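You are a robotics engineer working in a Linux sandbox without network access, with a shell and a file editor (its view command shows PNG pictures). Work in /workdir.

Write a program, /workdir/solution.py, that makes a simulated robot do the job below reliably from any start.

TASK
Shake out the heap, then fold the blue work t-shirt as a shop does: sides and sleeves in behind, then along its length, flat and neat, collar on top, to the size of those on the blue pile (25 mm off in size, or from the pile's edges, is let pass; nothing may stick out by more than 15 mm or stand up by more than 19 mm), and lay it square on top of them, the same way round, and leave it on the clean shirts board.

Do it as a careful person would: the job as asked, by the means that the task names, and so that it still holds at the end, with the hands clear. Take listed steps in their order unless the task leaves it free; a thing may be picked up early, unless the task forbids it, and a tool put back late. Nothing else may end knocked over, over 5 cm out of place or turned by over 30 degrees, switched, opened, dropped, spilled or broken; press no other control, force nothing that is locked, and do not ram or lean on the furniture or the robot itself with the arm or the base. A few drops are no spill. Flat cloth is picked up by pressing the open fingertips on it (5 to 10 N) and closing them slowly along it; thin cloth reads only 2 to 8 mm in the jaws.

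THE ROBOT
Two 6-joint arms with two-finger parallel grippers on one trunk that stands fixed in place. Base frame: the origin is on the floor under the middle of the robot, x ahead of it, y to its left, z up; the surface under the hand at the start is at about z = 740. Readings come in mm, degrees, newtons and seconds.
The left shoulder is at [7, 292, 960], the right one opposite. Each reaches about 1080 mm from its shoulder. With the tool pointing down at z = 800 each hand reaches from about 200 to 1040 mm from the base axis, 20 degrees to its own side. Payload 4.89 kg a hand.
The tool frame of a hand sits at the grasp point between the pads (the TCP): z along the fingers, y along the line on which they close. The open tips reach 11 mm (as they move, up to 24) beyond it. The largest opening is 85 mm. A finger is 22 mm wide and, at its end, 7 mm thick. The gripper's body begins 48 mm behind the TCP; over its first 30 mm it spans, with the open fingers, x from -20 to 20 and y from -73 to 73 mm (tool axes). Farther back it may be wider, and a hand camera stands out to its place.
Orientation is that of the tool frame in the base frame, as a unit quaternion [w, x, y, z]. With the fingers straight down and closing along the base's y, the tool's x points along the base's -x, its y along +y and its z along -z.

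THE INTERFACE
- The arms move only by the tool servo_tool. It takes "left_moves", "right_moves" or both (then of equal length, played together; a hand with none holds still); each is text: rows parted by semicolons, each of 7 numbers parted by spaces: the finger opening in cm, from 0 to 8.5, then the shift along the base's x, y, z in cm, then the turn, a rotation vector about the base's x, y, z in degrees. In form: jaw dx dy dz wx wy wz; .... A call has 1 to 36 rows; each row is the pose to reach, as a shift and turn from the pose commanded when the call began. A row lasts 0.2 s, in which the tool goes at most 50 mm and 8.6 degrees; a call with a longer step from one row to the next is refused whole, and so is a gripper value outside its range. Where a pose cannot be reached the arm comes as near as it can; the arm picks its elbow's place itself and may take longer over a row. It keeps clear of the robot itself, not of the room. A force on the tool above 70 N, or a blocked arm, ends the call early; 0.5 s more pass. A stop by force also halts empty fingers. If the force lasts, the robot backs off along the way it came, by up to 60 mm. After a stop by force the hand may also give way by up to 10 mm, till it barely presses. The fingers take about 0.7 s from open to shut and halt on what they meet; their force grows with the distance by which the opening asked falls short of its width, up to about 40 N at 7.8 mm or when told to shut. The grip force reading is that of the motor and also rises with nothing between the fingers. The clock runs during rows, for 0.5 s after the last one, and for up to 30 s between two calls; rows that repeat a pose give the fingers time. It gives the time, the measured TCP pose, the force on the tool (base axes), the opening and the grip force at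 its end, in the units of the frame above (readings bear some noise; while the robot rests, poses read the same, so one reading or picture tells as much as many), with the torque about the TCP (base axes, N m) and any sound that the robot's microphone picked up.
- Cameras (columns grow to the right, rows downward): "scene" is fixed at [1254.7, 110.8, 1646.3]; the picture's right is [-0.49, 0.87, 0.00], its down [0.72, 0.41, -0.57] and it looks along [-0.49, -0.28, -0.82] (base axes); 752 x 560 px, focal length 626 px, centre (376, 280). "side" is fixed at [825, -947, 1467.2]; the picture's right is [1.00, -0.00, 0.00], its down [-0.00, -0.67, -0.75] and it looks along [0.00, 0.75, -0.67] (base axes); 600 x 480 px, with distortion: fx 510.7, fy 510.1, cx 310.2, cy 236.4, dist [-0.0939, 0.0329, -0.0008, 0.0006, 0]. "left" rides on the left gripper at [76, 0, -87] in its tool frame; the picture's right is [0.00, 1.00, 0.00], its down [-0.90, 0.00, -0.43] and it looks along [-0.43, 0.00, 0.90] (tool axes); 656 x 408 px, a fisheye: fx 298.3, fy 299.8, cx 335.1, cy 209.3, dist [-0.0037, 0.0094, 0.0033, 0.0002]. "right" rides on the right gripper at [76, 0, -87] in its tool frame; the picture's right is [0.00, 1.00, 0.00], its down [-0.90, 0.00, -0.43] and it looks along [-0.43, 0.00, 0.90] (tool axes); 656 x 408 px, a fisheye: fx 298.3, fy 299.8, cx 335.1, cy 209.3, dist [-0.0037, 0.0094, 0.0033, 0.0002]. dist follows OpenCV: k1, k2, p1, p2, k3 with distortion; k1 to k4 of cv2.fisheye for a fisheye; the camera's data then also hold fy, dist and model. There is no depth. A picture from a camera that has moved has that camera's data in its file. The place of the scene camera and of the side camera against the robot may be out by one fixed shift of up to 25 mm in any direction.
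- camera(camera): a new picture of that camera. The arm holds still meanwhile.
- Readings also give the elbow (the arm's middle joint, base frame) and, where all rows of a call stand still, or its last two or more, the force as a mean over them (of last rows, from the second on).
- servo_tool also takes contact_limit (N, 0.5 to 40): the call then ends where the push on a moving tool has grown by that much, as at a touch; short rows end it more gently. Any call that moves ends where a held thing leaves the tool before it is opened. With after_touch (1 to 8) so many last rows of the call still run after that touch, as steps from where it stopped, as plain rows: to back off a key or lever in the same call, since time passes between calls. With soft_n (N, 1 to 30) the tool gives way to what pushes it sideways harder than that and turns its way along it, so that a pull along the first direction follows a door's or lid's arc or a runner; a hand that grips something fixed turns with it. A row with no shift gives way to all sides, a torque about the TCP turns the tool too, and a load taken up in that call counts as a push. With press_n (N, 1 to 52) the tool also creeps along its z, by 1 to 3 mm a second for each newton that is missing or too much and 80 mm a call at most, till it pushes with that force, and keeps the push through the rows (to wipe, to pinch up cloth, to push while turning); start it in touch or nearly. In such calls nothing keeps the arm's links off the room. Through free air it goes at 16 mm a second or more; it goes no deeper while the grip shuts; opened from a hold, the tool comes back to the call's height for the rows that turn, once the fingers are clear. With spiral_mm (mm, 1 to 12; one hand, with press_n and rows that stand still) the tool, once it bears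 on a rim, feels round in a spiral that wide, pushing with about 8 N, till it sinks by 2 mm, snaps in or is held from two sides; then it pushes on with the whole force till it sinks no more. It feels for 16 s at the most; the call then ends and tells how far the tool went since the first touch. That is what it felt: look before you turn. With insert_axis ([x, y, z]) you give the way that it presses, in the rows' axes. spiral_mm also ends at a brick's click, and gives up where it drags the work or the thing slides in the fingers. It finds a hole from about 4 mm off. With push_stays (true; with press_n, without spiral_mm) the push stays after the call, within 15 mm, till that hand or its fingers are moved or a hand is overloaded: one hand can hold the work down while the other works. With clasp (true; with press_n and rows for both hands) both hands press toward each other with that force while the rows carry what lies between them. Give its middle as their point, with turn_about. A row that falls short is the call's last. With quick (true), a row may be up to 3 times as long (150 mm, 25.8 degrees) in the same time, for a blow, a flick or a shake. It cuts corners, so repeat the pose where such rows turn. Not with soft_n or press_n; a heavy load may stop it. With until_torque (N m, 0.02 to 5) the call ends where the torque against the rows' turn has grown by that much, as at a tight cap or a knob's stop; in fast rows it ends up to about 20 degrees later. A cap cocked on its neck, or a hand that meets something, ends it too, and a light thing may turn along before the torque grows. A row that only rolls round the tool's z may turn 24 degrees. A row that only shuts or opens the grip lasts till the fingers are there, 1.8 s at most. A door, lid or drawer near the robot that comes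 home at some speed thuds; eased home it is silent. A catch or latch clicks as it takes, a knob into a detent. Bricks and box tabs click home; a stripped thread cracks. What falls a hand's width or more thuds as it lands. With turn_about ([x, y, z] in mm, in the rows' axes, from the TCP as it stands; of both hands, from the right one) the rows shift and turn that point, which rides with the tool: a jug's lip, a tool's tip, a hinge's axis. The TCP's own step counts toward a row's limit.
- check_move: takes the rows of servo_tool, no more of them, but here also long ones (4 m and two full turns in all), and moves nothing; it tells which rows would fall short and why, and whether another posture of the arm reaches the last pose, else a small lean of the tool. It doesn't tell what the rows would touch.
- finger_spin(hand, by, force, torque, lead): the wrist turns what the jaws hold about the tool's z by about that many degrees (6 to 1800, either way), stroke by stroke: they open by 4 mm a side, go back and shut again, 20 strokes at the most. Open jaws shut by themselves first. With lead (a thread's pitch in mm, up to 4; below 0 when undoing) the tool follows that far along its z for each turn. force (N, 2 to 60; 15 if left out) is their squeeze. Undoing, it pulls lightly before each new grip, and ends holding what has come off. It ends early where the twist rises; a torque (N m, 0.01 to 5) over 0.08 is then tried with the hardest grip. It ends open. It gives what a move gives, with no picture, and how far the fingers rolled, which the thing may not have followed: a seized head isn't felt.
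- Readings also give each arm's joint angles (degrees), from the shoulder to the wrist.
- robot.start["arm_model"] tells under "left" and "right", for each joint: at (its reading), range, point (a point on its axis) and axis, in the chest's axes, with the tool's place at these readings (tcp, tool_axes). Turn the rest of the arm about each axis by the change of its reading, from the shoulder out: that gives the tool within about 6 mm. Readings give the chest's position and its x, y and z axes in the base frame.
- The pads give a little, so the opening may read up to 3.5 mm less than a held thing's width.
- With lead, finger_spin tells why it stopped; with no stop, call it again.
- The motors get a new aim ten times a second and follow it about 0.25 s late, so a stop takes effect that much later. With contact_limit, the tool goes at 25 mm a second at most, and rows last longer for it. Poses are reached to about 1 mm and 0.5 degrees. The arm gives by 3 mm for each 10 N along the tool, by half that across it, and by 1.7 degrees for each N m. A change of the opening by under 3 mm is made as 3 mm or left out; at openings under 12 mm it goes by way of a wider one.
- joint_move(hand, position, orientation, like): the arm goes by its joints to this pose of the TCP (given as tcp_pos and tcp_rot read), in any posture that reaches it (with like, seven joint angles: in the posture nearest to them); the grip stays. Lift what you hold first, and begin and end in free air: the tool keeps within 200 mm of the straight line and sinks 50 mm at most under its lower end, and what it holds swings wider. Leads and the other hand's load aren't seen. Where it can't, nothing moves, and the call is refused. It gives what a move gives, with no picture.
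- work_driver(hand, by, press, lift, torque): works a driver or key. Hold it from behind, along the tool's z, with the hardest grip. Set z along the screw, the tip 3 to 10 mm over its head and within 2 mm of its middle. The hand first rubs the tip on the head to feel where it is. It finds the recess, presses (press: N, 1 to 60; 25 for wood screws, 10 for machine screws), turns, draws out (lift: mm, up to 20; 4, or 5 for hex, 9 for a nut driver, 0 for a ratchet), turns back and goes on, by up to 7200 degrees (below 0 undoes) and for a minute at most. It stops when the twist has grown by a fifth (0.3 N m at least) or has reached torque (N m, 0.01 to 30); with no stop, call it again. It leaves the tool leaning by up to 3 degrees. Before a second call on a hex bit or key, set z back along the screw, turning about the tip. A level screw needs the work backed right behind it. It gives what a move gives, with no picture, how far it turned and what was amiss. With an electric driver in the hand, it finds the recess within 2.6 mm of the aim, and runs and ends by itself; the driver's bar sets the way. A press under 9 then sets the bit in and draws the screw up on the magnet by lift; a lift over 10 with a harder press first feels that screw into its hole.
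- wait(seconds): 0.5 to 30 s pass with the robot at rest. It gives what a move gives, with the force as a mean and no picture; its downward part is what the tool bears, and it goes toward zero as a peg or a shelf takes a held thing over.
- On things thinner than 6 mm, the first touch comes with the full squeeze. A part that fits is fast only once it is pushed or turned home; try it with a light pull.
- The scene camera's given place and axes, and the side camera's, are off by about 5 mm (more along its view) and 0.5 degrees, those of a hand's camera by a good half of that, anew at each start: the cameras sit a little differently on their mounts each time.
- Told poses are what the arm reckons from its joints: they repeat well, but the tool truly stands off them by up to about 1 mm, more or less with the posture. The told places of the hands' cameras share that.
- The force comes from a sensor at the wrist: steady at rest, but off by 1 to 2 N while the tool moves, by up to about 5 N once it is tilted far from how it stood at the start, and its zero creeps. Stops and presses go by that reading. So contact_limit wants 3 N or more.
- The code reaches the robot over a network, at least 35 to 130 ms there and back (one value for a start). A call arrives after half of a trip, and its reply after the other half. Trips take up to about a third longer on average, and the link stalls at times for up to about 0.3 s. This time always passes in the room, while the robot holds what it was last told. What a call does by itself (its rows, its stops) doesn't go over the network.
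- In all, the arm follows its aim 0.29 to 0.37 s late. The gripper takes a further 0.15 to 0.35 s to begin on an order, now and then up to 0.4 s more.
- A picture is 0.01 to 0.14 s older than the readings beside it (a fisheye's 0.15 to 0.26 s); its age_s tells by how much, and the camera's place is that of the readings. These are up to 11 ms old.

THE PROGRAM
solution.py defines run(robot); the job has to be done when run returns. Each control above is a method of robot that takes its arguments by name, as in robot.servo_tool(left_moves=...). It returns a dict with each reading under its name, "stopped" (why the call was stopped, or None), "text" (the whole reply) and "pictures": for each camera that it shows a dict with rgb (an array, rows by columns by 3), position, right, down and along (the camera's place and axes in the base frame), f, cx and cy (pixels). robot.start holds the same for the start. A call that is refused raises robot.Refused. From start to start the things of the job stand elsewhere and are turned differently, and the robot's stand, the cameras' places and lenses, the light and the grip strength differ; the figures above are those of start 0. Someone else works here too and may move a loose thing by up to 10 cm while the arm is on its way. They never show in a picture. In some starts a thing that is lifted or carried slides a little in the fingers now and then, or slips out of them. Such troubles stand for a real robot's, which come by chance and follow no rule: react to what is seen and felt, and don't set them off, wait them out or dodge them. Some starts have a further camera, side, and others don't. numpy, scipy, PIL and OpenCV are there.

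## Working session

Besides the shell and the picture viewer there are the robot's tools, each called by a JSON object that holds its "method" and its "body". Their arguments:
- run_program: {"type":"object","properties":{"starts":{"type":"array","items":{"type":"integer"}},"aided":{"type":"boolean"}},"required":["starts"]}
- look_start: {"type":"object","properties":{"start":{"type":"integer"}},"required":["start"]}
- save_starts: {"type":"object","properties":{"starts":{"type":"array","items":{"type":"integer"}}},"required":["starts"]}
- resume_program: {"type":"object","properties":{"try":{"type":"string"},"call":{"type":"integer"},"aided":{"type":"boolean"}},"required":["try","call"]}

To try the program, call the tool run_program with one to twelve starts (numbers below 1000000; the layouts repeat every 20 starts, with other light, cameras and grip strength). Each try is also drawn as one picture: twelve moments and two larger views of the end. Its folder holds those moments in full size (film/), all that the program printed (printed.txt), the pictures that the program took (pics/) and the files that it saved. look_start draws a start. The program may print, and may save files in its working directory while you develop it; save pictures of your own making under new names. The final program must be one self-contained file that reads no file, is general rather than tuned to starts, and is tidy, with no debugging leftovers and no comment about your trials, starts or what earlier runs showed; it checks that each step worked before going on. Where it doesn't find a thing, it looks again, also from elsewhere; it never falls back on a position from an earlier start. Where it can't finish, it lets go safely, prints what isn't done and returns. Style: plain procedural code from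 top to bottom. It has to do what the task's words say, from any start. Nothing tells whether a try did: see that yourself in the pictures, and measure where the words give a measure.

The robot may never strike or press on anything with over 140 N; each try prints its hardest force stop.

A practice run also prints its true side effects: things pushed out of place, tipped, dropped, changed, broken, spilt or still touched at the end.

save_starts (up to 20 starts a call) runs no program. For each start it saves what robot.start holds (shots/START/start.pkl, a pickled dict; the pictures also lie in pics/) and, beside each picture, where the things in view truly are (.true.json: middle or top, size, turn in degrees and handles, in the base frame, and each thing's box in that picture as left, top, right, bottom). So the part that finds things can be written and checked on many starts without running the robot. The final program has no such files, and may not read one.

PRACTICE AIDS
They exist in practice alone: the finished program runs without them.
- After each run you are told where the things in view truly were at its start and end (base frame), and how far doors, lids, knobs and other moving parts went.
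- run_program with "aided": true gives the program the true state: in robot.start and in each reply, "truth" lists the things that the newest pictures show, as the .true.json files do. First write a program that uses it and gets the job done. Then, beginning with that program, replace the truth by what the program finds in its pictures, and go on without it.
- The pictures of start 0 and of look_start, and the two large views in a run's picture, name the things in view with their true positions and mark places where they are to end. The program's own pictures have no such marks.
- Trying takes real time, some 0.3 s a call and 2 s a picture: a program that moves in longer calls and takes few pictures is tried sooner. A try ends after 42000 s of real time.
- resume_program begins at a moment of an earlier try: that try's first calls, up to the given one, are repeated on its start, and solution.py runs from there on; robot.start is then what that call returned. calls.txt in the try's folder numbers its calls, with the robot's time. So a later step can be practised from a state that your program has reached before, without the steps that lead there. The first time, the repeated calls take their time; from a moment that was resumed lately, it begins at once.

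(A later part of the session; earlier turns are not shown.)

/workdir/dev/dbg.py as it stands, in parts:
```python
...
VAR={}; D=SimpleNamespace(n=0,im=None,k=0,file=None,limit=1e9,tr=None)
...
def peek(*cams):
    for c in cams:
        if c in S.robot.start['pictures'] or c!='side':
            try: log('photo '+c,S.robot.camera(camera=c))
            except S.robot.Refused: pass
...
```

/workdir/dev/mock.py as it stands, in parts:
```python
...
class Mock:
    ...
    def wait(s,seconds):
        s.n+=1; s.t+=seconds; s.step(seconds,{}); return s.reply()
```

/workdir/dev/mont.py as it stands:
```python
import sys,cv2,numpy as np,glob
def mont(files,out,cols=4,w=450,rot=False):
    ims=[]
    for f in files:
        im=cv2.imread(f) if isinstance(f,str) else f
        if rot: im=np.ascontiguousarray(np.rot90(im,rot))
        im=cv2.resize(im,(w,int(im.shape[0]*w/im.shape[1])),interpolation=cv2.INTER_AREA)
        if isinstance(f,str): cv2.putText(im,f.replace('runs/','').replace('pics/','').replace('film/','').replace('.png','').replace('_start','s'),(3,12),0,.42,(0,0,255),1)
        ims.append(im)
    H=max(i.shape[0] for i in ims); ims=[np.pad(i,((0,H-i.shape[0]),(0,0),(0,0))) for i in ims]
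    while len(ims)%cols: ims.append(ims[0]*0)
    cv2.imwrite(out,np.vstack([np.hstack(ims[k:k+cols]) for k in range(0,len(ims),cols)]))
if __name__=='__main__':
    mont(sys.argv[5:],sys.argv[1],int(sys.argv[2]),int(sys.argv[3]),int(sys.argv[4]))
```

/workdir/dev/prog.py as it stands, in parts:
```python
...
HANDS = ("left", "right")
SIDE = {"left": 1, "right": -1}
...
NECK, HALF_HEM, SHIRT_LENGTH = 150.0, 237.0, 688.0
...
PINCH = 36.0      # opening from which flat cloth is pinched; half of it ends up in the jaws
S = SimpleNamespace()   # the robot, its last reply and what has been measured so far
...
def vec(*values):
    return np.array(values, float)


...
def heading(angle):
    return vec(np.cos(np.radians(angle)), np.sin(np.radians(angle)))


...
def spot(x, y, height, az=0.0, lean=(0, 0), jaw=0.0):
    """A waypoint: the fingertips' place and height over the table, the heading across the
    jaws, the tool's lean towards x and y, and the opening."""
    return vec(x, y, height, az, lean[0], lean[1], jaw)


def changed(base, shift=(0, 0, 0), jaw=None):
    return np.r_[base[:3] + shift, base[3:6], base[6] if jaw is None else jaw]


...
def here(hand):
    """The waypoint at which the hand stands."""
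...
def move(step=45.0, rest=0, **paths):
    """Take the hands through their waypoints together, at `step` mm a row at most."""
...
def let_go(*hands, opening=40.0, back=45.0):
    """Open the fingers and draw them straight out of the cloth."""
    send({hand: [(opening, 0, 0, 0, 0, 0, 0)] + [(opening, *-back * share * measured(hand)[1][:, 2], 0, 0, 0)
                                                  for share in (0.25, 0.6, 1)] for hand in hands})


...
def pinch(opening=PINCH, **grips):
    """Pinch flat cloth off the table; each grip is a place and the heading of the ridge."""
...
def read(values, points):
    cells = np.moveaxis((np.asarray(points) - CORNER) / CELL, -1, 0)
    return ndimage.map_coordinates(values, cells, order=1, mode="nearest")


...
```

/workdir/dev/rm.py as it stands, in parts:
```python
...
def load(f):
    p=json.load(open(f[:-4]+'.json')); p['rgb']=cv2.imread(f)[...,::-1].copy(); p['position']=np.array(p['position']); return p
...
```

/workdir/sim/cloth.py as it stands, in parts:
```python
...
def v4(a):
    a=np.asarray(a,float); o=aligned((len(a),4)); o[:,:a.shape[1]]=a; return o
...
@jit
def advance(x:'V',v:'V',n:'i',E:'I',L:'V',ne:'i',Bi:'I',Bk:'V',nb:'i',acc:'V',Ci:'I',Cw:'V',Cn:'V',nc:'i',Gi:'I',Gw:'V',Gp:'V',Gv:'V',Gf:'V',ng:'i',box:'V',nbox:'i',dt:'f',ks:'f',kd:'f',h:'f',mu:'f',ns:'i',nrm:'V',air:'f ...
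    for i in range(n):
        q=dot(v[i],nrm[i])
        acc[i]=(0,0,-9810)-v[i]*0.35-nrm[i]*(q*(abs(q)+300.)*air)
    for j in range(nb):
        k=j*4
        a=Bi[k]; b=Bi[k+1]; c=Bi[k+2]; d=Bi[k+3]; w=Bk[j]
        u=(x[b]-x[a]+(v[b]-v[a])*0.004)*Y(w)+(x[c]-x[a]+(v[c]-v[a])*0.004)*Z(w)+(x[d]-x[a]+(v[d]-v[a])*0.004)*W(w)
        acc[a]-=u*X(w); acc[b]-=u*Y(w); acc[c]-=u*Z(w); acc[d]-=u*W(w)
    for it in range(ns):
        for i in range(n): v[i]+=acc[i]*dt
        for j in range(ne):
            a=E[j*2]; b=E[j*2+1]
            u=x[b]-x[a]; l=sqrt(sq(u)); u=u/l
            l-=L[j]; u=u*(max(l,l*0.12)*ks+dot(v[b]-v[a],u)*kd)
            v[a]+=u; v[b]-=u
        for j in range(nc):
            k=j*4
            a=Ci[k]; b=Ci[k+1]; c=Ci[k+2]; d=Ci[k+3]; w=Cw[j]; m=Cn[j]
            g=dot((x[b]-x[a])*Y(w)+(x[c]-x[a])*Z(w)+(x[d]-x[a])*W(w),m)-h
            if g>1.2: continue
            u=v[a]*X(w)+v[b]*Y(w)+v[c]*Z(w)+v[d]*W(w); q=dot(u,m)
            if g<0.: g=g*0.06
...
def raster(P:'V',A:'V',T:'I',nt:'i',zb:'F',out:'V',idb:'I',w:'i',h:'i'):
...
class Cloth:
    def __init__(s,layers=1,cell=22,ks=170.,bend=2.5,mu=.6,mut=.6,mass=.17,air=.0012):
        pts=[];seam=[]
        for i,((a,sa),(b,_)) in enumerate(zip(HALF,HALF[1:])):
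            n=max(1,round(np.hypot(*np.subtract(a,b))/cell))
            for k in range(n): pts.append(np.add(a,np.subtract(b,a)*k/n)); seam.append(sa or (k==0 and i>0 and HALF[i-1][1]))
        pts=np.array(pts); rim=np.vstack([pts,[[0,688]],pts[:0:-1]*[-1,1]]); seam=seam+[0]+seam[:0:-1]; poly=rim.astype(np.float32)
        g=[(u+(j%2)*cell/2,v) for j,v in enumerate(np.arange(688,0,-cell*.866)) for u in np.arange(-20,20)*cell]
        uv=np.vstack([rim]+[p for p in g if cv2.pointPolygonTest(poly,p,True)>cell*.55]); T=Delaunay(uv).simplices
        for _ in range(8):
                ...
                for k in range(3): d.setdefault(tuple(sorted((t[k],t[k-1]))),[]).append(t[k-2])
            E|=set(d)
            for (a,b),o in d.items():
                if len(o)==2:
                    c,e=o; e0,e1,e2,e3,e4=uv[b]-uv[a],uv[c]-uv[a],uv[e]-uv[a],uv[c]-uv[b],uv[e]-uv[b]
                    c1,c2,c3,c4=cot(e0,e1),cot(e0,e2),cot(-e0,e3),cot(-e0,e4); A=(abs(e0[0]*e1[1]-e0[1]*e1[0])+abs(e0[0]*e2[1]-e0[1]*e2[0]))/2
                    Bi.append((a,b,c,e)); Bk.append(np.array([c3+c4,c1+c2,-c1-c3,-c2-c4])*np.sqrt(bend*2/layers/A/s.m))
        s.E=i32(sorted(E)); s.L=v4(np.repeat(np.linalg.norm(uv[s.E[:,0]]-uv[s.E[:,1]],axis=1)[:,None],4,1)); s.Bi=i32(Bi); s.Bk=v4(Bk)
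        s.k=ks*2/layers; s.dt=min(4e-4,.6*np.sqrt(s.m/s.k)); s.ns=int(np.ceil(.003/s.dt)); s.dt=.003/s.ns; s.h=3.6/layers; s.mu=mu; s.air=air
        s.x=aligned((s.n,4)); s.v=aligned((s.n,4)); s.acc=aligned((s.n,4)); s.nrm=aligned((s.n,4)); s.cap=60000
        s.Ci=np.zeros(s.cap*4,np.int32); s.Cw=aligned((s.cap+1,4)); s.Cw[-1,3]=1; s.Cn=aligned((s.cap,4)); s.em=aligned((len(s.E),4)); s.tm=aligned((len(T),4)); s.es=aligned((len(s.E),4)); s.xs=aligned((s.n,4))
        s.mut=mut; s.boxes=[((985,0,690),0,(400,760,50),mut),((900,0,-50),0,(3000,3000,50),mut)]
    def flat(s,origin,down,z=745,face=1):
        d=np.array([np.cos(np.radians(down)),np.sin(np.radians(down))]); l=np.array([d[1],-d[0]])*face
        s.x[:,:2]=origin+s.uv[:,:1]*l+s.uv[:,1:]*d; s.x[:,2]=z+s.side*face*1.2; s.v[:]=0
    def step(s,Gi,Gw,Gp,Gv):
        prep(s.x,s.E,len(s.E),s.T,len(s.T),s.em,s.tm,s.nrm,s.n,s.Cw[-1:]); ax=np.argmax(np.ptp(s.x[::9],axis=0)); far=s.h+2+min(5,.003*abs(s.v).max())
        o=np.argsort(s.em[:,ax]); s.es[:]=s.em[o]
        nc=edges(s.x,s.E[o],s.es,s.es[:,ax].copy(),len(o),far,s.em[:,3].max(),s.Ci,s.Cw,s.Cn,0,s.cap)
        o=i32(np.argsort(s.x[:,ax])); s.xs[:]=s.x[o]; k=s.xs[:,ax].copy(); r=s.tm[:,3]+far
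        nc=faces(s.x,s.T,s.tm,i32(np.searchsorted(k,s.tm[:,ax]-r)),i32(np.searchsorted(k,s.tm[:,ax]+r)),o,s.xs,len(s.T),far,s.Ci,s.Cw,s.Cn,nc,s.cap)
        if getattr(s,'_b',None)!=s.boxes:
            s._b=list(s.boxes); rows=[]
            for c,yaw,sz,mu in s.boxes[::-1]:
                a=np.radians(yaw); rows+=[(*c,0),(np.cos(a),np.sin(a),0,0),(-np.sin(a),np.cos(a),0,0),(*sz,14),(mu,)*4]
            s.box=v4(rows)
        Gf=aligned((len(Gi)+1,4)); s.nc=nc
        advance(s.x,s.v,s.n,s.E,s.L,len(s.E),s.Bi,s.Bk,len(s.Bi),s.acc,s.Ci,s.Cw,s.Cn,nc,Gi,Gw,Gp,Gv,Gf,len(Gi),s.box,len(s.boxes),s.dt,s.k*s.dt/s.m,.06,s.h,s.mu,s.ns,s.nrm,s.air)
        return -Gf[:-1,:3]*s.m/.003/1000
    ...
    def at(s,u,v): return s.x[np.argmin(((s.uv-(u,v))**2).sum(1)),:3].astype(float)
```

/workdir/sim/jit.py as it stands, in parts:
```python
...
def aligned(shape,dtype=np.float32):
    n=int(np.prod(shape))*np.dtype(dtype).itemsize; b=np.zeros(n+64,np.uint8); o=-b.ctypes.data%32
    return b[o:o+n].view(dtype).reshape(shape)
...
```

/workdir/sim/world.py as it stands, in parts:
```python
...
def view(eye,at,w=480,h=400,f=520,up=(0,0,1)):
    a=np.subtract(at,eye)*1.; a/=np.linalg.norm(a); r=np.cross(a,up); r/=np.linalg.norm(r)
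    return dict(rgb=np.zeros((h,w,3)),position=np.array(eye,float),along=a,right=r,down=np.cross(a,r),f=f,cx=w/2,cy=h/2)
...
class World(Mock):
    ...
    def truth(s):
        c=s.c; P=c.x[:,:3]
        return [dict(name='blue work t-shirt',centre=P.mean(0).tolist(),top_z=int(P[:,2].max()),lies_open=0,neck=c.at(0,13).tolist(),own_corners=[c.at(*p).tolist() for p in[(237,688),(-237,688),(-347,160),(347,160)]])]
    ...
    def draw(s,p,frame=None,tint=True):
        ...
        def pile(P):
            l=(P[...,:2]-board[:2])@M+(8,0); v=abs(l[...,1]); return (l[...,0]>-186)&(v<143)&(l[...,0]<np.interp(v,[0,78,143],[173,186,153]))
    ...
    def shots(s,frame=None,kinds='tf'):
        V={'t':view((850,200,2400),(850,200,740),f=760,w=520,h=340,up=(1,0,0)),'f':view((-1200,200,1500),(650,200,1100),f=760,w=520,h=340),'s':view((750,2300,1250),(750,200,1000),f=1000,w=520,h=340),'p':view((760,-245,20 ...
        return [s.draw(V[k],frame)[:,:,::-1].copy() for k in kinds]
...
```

```bash
cd /workdir; cat > sim/fin.py <<'E'
"""harness: h=setup(...); run program parts directly on my cloth model"""
import sys,os,time; sys.path[:0]=['/workdir/sim','/workdir/dev']
from world import *; from mont import mont
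def setup(tag,layers=1,bend=.8,pile=(745,-240,4),extra='',var={},k=0,**kw):
    d=f'/tmp/w/{tag}_start{k}'; os.system(f'rm -rf {d}'); os.makedirs(d); os.chdir(d)
    W=World(k,layers=layers,bend=bend,**kw); G={}; exec(open('/workdir/dev/prog.py').read()+open('/workdir/dev/dbg.py').read()+(open('/workdir/'+extra).read() if extra else ''),G)
    G['variant']=lambda k:var; S=G['S']; S.robot,S.last=W,W.start; S.jaw={h:85. for h in SIDE}; G['begin'](W)
    S.edge,S.size,S.rim,S.top,S.collar_y=587.,(372.,286.),39.,48.,-55.; S.clear=-90.; setpile(W,G,pile)
    W.ims=[]; G['peek']=lambda *c:W.ims.append(np.hstack([i[:308,108:412] for i in W.shots(kinds='fs')]))
    G['move'](75,left=[G['over_table'](500)],right=[G['over_table'](100)])
    return W,G,S
def setpile(W,G,pile):
    a=np.radians(pile[2]); W.board=[pile[0]+8*np.cos(a),pile[1]+8*np.sin(a),pile[2]]; G['S'].pile=G['SimpleNamespace'](middle=np.array(pile[:2],float),yaw=pile[2],length=372,width=286)
def heights(W,middle,yaw,floor,half=(260,200)):
    c=W.c; a=np.radians(yaw); l=(c.x[:,:2]-middle)@np.array([[np.cos(a),-np.sin(a)],[np.sin(a),np.cos(a)]]); w,h=half[1],half[0]
    P=v4(np.c_[(half[1]-l[:,1])/2,(half[0]-l[:,0])/2,2000-c.x[:,2]]); zb=np.full((h,w),1e5,np.float32); out=aligned((h*w,4)); idb=np.full(h*w,-1,np.int32)
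    raster(P,v4(c.uv),c.T,len(c.T),zb,out,idb,w,h); H=np.where(zb<1e4,2000-zb-floor,np.nan); m=~np.isnan(H)
    im=cv2.applyColorMap(np.uint8(np.clip(np.nan_to_num(H)/40,0,1)*255),cv2.COLORMAP_JET); im[~m]=255
    return l,H,cv2.resize(im,None,fx=2,fy=2,interpolation=cv2.INTER_NEAREST)
def score(W,S,name=''):
    l,H,im=heights(W,S.pile.middle,S.pile.yaw,788); cv2.rectangle(im,(200-143,260-186),(200+143,260+186),(0,0,0),1)
    rows=[H[(260-a)//2] for a in(140,70,0,-70,-140)]; ed=[(200-2*np.where(~np.isnan(r))[0][[0,-1]]).tolist() if (~np.isnan(r)).any() else None for r in rows]
    print(name,'along',l[:,0].min().round(),l[:,0].max().round(),'across',l[:,1].min().round(),l[:,1].max().round(),ed,'top',round(np.nanmax(H)),'median',round(np.nanmedian(H)),flush=True)
    a=np.radians(S.pile.yaw); top=W.draw(view((*S.pile.middle,1788),(*S.pile.middle,788),f=1000,w=400,h=520,up=(np.cos(a),np.sin(a),0)))[:,:,::-1]
    W.ims.append(np.hstack([top,im])); return l,H
def strip(W,name=''):
    c=W.c; mid=np.array([c.at(0,13)[0],c.at(0,13)[1]+330]); l,H,im=heights(W,mid,-90,740,(400,200))
    ed=[(200-2*np.where(~np.isnan(r))[0][[-1,0]]).tolist() for r in[H[(400-343+a)//2] for a in(60,170,280,372,500,660)] if (~np.isnan(r)).any()]
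    print(name,'strip',mid.round(),ed,'top',round(np.nanmax(H)),'median',round(np.nanmedian(H)),'T',np.round(W.truth()[0]['own_corners']).astype(int).tolist(),flush=True)
    under=W.draw(view((*mid,-260),(*mid,740),f=1000,w=800,h=400,up=(-1,0,0)))if 0 else 0
    W.ims.append(np.ascontiguousarray(np.rot90(im,-1)))
def save(W,name,cols=4,w=480): mont(W.ims,f'/workdir/v/{name}.png',cols,w)
E
cat > /tmp/t1.py <<'E'
import sys; sys.path.insert(0,'/workdir/sim'); from fin import *
NL,bend=int(sys.argv[1]),float(sys.argv[2]); W,G,S=setup(f't{NL}_{bend}',NL,bend,pile=(900,-400,0)); vec=G['vec']
W.c.flat((860,-45),90); W.still=0; W.wait(.5)
G['fold_sides']((vec(860-143,-45+33+18),90),(vec(860-143,-45+670),-90)); W.wait(1); strip(W,f'{NL} {bend}')
np.save(f'/workdir/sim/strip{NL}_{bend}.npy',W.c.x); save(W,f't{NL}_{bend}',2,600)
E
(python3 /tmp/t1.py 1 0.8; python3 /tmp/t1.py 1 0.3;python3 /tmp/t1.py 1 0.1) & (python3 /tmp/t1.py 2 0.3); wait
```

```text
1 0.8 strip [751. 299.] [[-136, 132], [-132, 132], [-132, 132], [-132, 138], [-134, 142], [-144, 154]] top 33 median 7 T [[841, 635, 741], [662, 628, 741], [778, 123, 744], [729, 125, 746]]
1 0.3 strip [751. 301.] [[-136, 134], [-134, 134], [-130, 132], [-132, 138], [-132, 142], [-142, 144]] top 38 median 9 T [[838, 635, 741], [667, 599, 741], [771, 127, 751], [720, 125, 741]]
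1 0.1 strip [751. 297.] [[-136, 138], [-130, 136], [-130, 134], [-132, 138], [-132, 136], [-138, 76]] top 48 median 8 T [[831, 587, 741], [658, 588, 745], [772, 116, 746], [721, 123, 741]]
2 0.3 strip [753. 298.] [[-138, 138], [-132, 138], [-130, 138], [-132, 138], [-130, 136], [-132, 148]] top 46 median 18 T [[832, 634, 743], [671, 629, 741], [806, 113, 745], [720, 133, 746]]
```

```bash
cd /workdir/v; python3 ../dev/mont.py a.png 2 900 0 t1_0.8.png t1_0.3.png t1_0.1.png t2_0.3.png
```

```text
(no output)
```

View /workdir/v/a.png

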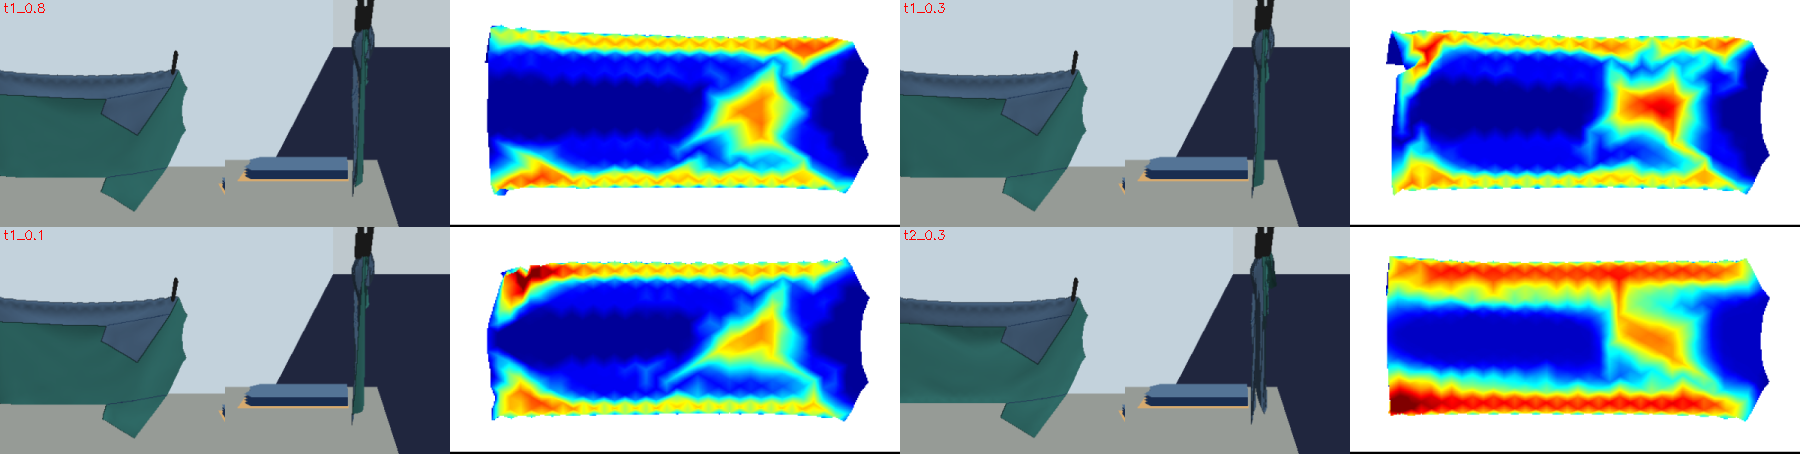

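```bash
cd /workdir; cat > dev/c1.py <<'E'

def fold_c(grips, az, down=55):
    length = S.size[0]
    span = np.linalg.norm(grips[0] - grips[1]) + VAR.get('pull', 0)
    top = (grips[0] + grips[1]) / 2
    ahead = heading(S.pile.yaw)
    hang = SHIRT_LENGTH - down - PINCH / 2
    pinch(left=(grips[0], az), right=(grips[1], az))

    def both(*points):
        return {hand: [spot(*(middle + SIDE[hand] * span / 2 * heading(angle)), height, angle,
                            lean * ahead) for middle, height, angle, lean in points] for hand in HANDS}

    def on_pile(along, height, lean=0):
        return S.pile.middle + along * ahead, S.top + height, S.pile.yaw + 90, lean

    upper = length - 5 - down - PINCH / 2
    hem = -length / 2 + hang - upper - VAR.get('loop', 13)
    start = on_pile(hem + VAR.get('lead', 10), hang + 30, 55)
    move(40, **both((top, 50, az, 0), (top + (0, 60), 300, az + 10, 5), (top + (-20, 20), 560, az + 40, 25), (top + (0, -40), start[1], az + 70, 45)))
    peek("scene", "side")
    move(35, rest=3, **both(start))
    peek("scene", "side")
    move(35, **both(on_pile(hem + VAR.get('lead', 10), hang - 5, 55), on_pile(-length / 2 + VAR.get('back', 15), upper + VAR.get('th', 5), 20)))
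    peek("scene", "side")
    end = -length / 2 + upper
    move(35, **both(on_pile(-length / 2 + 130, upper - 45, 20), on_pile(end - 12, 75, 35), on_pile(end, 20, 35)))
    peek("scene", "side")
    let_go(*HANDS, opening=36, back=45)
    move(**{hand: [changed(here(hand), 70 * Z)] for hand in HANDS})
E
cat > /tmp/t2.py <<'E'
import sys; sys.path.insert(0,'/workdir/sim'); from fin import *
tag,kind=sys.argv[1:3]; var=eval(sys.argv[3]); bend=var.get('bend',.8); NL=var.get('NL',1)
W,G,S=setup(tag,NL,bend,pile=(735,-160 if kind=='C' else -245,4),extra='dev/c1.py',var=var); vec=G['vec']
W.c.x[:]=np.load(f'/workdir/sim/strip{NL}_{bend}.npy'); W.c.x[:,1]+=75*(kind=='C'); W.still=0; W.wait(.3); x,y=W.c.at(0,13)[:2]-(0,13)
if kind=='C': g=var.get('g',115); d=var.get('d',55); G['fold_c']([vec(x+g,y+d),vec(x-g,y+d)],0,d)
else: g=135-var.get('inset',45); G['fold_onto_pile']([vec(x+g,y+372),vec(x-g,y+372)],0)
W.wait(.6); score(W,S,tag); np.save(f'/tmp/w/{tag}.npy',W.c.x); save(W,tag,3,600)
E
python3 /tmp/t2.py c1 C {} & python3 /tmp/t2.py a1 A {}; wait;  cd v; python3 ../dev/mont.py a.png 1 1500 0 c1.png a1.png
```

```text
WARN call 3 of 12 rows {('right', 'arms3-4'): (6, 7), ('right', 'arms3-3'): (5, 8)} {'left': [866.0, 86.0, 767.0], 'right': [636.0, 86.0, 767.0]}
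WARN call 4 of 13 rows {('right', 'arms3-3'): (5, 0)} {'left': [866.0, 86.0, 767.0], 'right': [636.0, 86.0, 767.0]}
WARN call 5 of 21 rows {('right', 'arms3-3'): (5, 0), ('right', 'arms3-4'): (6, 2)} {'left': [773.0, 153.0, 1450.0], 'right': [695.0, -64.0, 1450.0]}
c1 along -160.0 156.0 across -196.0 186.0 [[108, 46], [134, -132], [140, -166], [174, -184], [120, -156]] top 81 median 31
WARN call 7 of 27 rows {('right', 'close'): (228, 26)} {'left': [544.0, -165.0, 823.0], 'right': [558.0, -355.0, 822.0]}
WARN call 8 of 4 rows {('right', 'close'): (197, 3)} {'left': [518.0, -162.0, 848.0], 'right': [534.0, -368.0, 845.0]}
WARN call 9 of 2 rows {('right', 'close'): (199, 0)} {'left': [518.0, -162.0, 918.0], 'right': [534.0, -368.0, 915.0]}
a1 along -184.0 181.0 across -168.0 148.0 [[122, -140], [148, -162], [140, -156], [142, -148], [136, -138]] top 62 median 28
```

View /workdir/v/a.png

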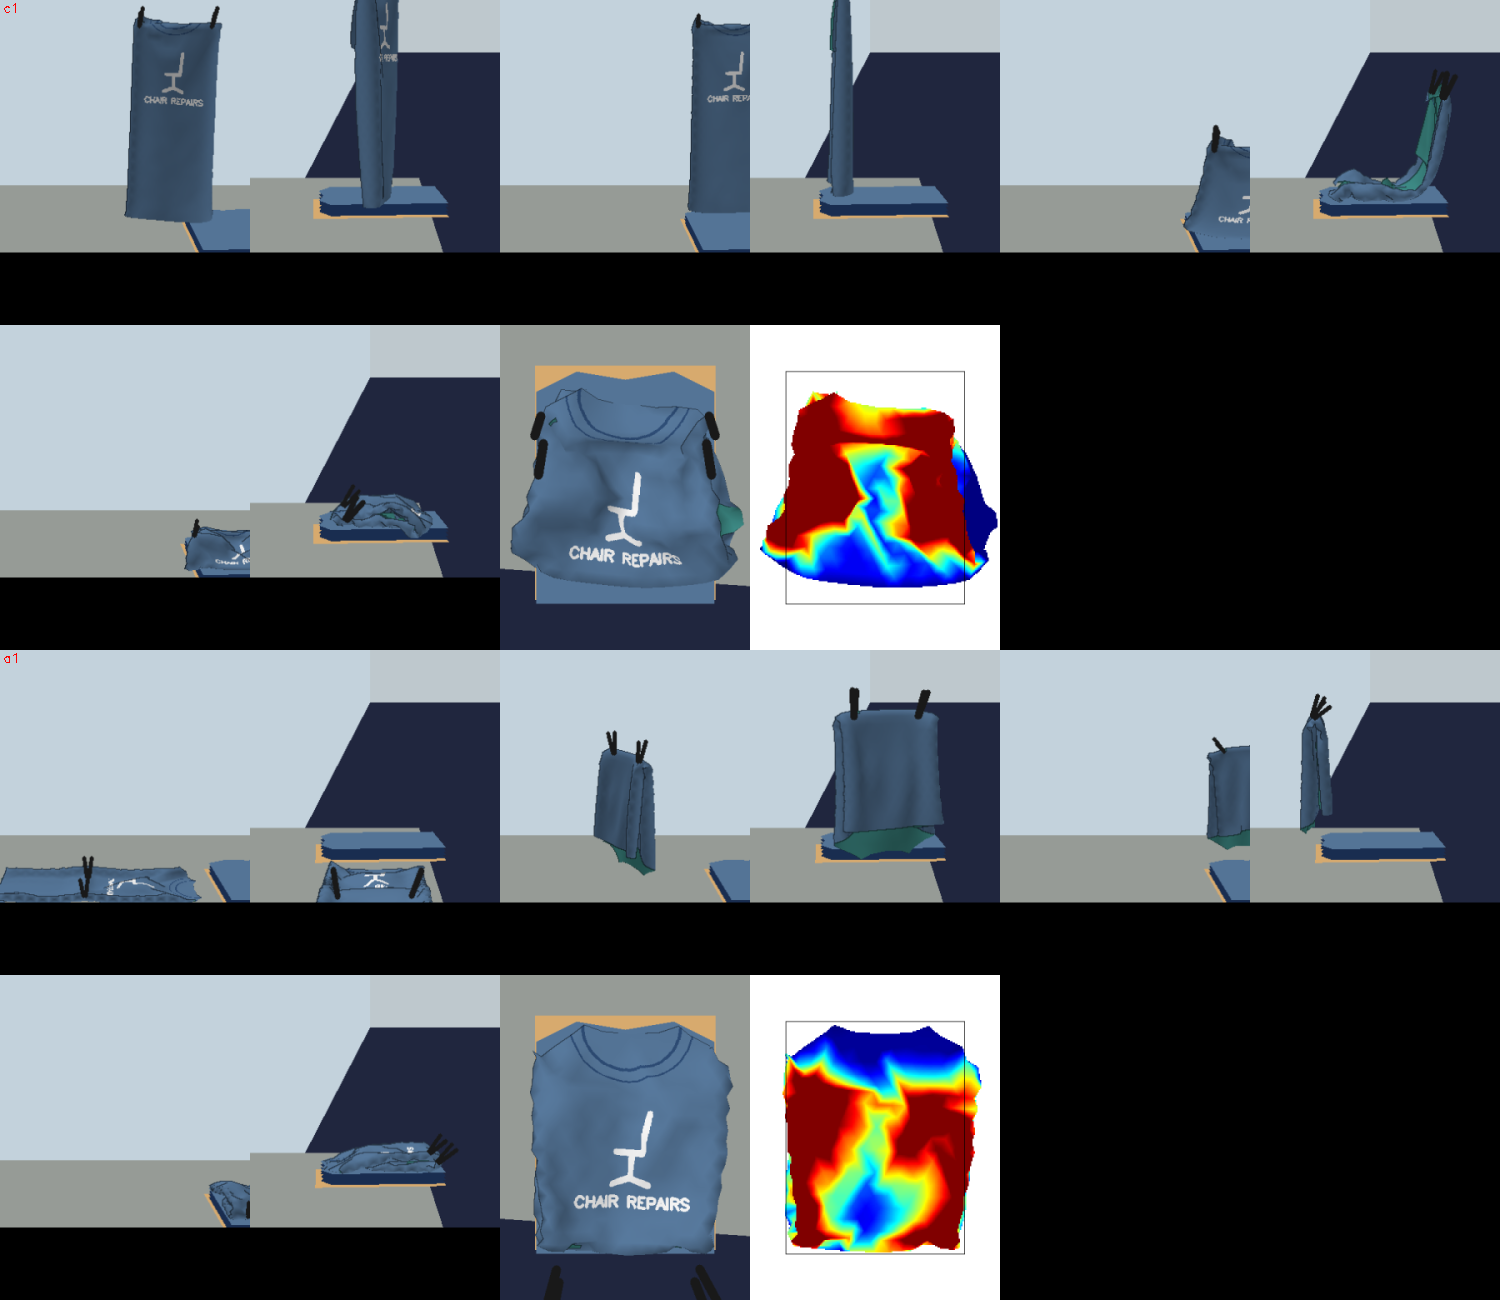

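```bash
cd /workdir; python3 - <<'E'
s=open('sim/cloth.py').read()
s=s.replace("nrm:'V',air:'f'):","nrm:'V',air:'f',comp:'f'):").replace("max(l,l*0.12)","max(l,l*comp)").replace("s.nrm,s.air)","s.nrm,s.air,s.comp)")
s=s.replace("air=.0012):","air=.0012,comp=.12,h=3.6):").replace("s.h=3.6/layers;","s.h=h/layers; s.comp=comp;")
open('sim/cloth.py','w').write(s)
s=open('sim/fin.py').read()
s=s.replace("'median',round(np.nanmedian(H))","'median',round(np.nanmedian(H)),'mean z',W.c.x[:,2].mean().round(1)")
open('sim/fin.py','w').write(s)
E
cat > sim/cfg.py <<'E'
CFG={'a':dict(bend=.4,comp=.02,h=3.),'b':dict(bend=.4,comp=.005,h=3.),'c':dict(bend=.3,comp=.03,h=3.,cell=16),'d':dict(bend=.15,comp=.01,h=3.,ks=80.),'e':dict(layers=2,bend=.2,comp=.01,h=3.)}
E
cat > /tmp/t1.py <<'E'
import sys; sys.path.insert(0,'/workdir/sim'); from fin import *; from cfg import CFG
n=sys.argv[1]; t0=time.time(); W,G,S=setup(f't{n}',pile=(900,-400,0),**CFG[n]); vec=G['vec']
W.c.flat((860,-45),90); W.still=0; W.wait(.5)
G['fold_sides']((vec(860-143,-45+33+18),90),(vec(860-143,-45+670),-90)); W.wait(1); strip(W,f'{n} {time.time()-t0:.0f}s')
np.save(f'/workdir/sim/strip_{n}.npy',W.c.x); save(W,f't{n}',2,600)
E
(for n in a b d; do python3 /tmp/t1.py $n; done) & (for n in c e; do python3 /tmp/t1.py $n; done); wait; cd v; python3 ../dev/mont.py a.png 2 900 0 ta.png tb.png tc.png td.png te.png
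```

```text
a 25s strip [752. 294.] [[-136, 134], [-134, 134], [-132, 134], [-130, 136], [-132, 140], [-138, 148]] top 24 median 4 mean z 745.0 T [[832, 635, 741], [666, 629, 741], [811, 110, 744], [718, 123, 741]]
b 19s strip [753. 295.] [[-132, 132], [-128, 134], [-108, 134], [-102, 134], [-110, 144], [-138, 142]] top 26 median 4 mean z 745.0 T [[836, 611, 744], [677, 625, 741], [801, 102, 744], [680, 114, 741]]
c 49s strip [755. 299.] [[-140, 126], [-136, 130], [-132, 134], [-134, 136], [-134, 142], [-142, 146]] top 31 median 4 mean z 745.4 T [[841, 619, 741], [671, 607, 747], [800, 107, 744], [749, 129, 741]]
d 19s strip [754. 295.] [[-130, 136], [-124, 130], [-104, 130], [-98, 130], [-108, 140], [-146, 146]] top 23 median 4 mean z 744.9 T [[833, 633, 741], [677, 625, 741], [788, 104, 744], [678, 109, 741]]
e 72s strip [754. 295.] [[-138, 140], [-130, 140], [-124, 138], [-124, 140], [-128, 142], [-140, 154]] top 27 median 6 mean z 745.5 T [[839, 633, 741], [670, 629, 741], [819, 101, 744], [695, 110, 741]]
```

View /workdir/v/a.png

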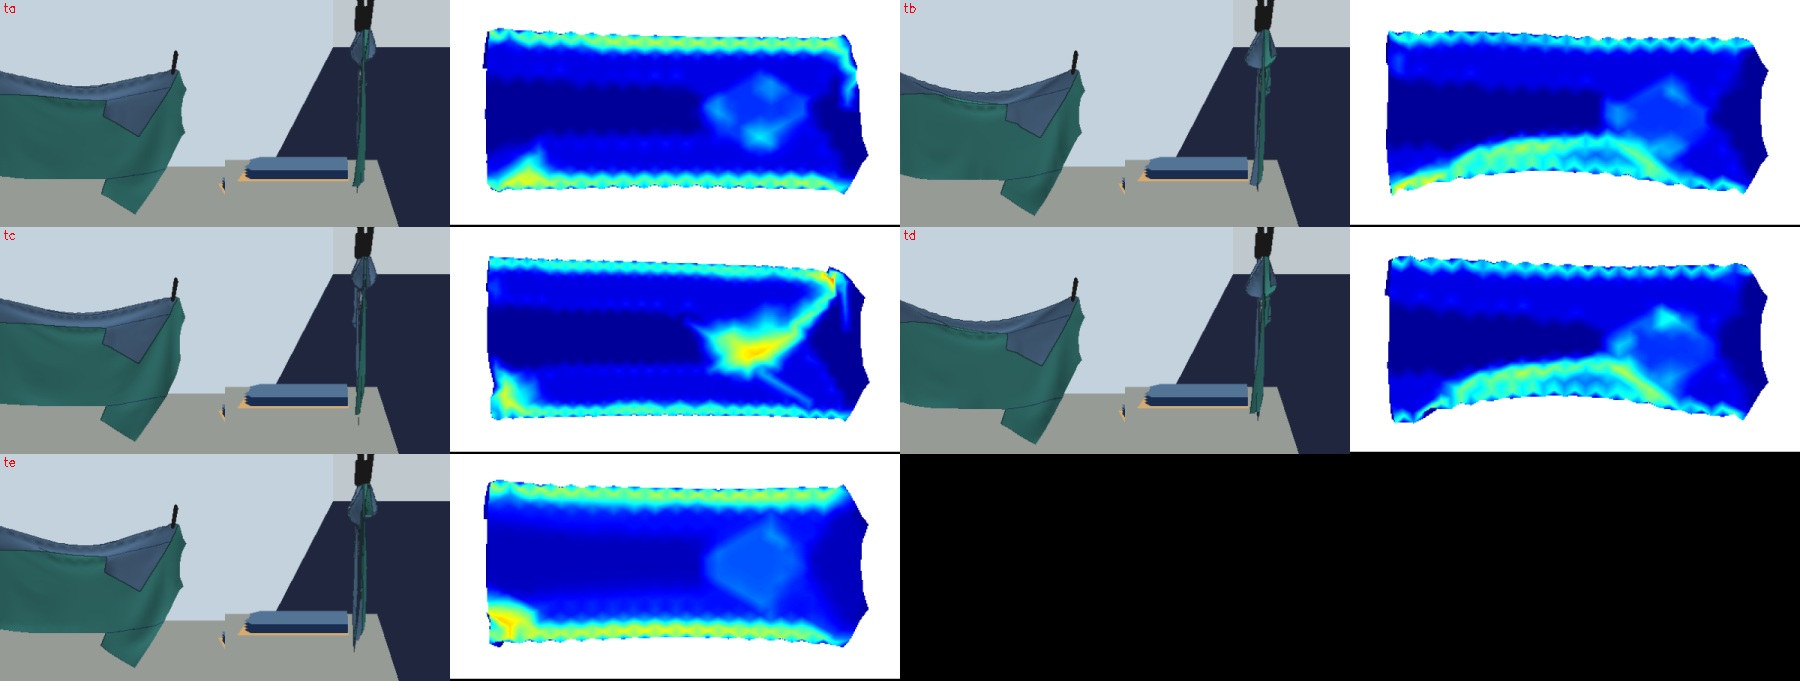

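```bash
cd /workdir; ls; ls dev sim runs; wc -l dev/*.py sim/*.py
```

```text
dev
pics
runs
shots
sim
solution.py
start0
v
dev:
c1.py
dbg.py
e1.py
e2.py
e3.py
e4.py
geo.py
kin.py
lib0.py
lib1.py
mk.sh
mock.py
mont.py
prog.py
rm.py
tops.py
x7.py
x8.py

runs:
002_start0
003_start1
003_start2
003_start3
003_start4
004_start2
004_start5
005_start8
006_start0
006_start1
006_start10
006_start11
006_start2
006_start3
006_start4
006_start5
006_start6
006_start7
006_start8
006_start9
007_start100
007_start103
007_start104
007_start109
007_start112
007_start113
007_start114
007_start115
007_start116
007_start117
007_start118
007_start119
008_start100
008_start109
008_start112
008_start114
009_start100
009_start109
009_start112
009_start114
009_start120
009_start129
009_start132
009_start134
010_start109
010_start113
010_start132
011_start100
011_start103
011_start104
011_start109
011_start112
011_start113
011_start114
011_start115
011_start116
011_start117
011_start118
011_start119

sim:
cfg.py
cloth.py
fin.py
heap1_0.npy
heap1_1.npy
heap1_2.npy
heap1_3.npy
jit.py
part.py
strip1_0.1.npy
strip1_0.3.npy
strip1_0.8.npy
strip2_0.3.npy
strip_a.npy
strip_b.npy
strip_c.npy
strip_d.npy
strip_e.npy
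whole.py
world.py
x.py
    30 dev/c1.py
    44 dev/dbg.py
     9 dev/e1.py
    11 dev/e2.py
    20 dev/e3.py
    74 dev/e4.py
    36 dev/geo.py
    40 dev/kin.py
    73 dev/lib0.py
    94 dev/lib1.py
    69 dev/mock.py
    14 dev/mont.py
   913 dev/prog.py
    16 dev/rm.py
    11 dev/tops.py
     3 dev/x7.py
     8 dev/x8.py
     1 sim/cfg.py
   175 sim/cloth.py
    32 sim/fin.py
   114 sim/jit.py
    18 sim/part.py
    13 sim/whole.py
   115 sim/world.py
    22 sim/x.py
  1955 total
```

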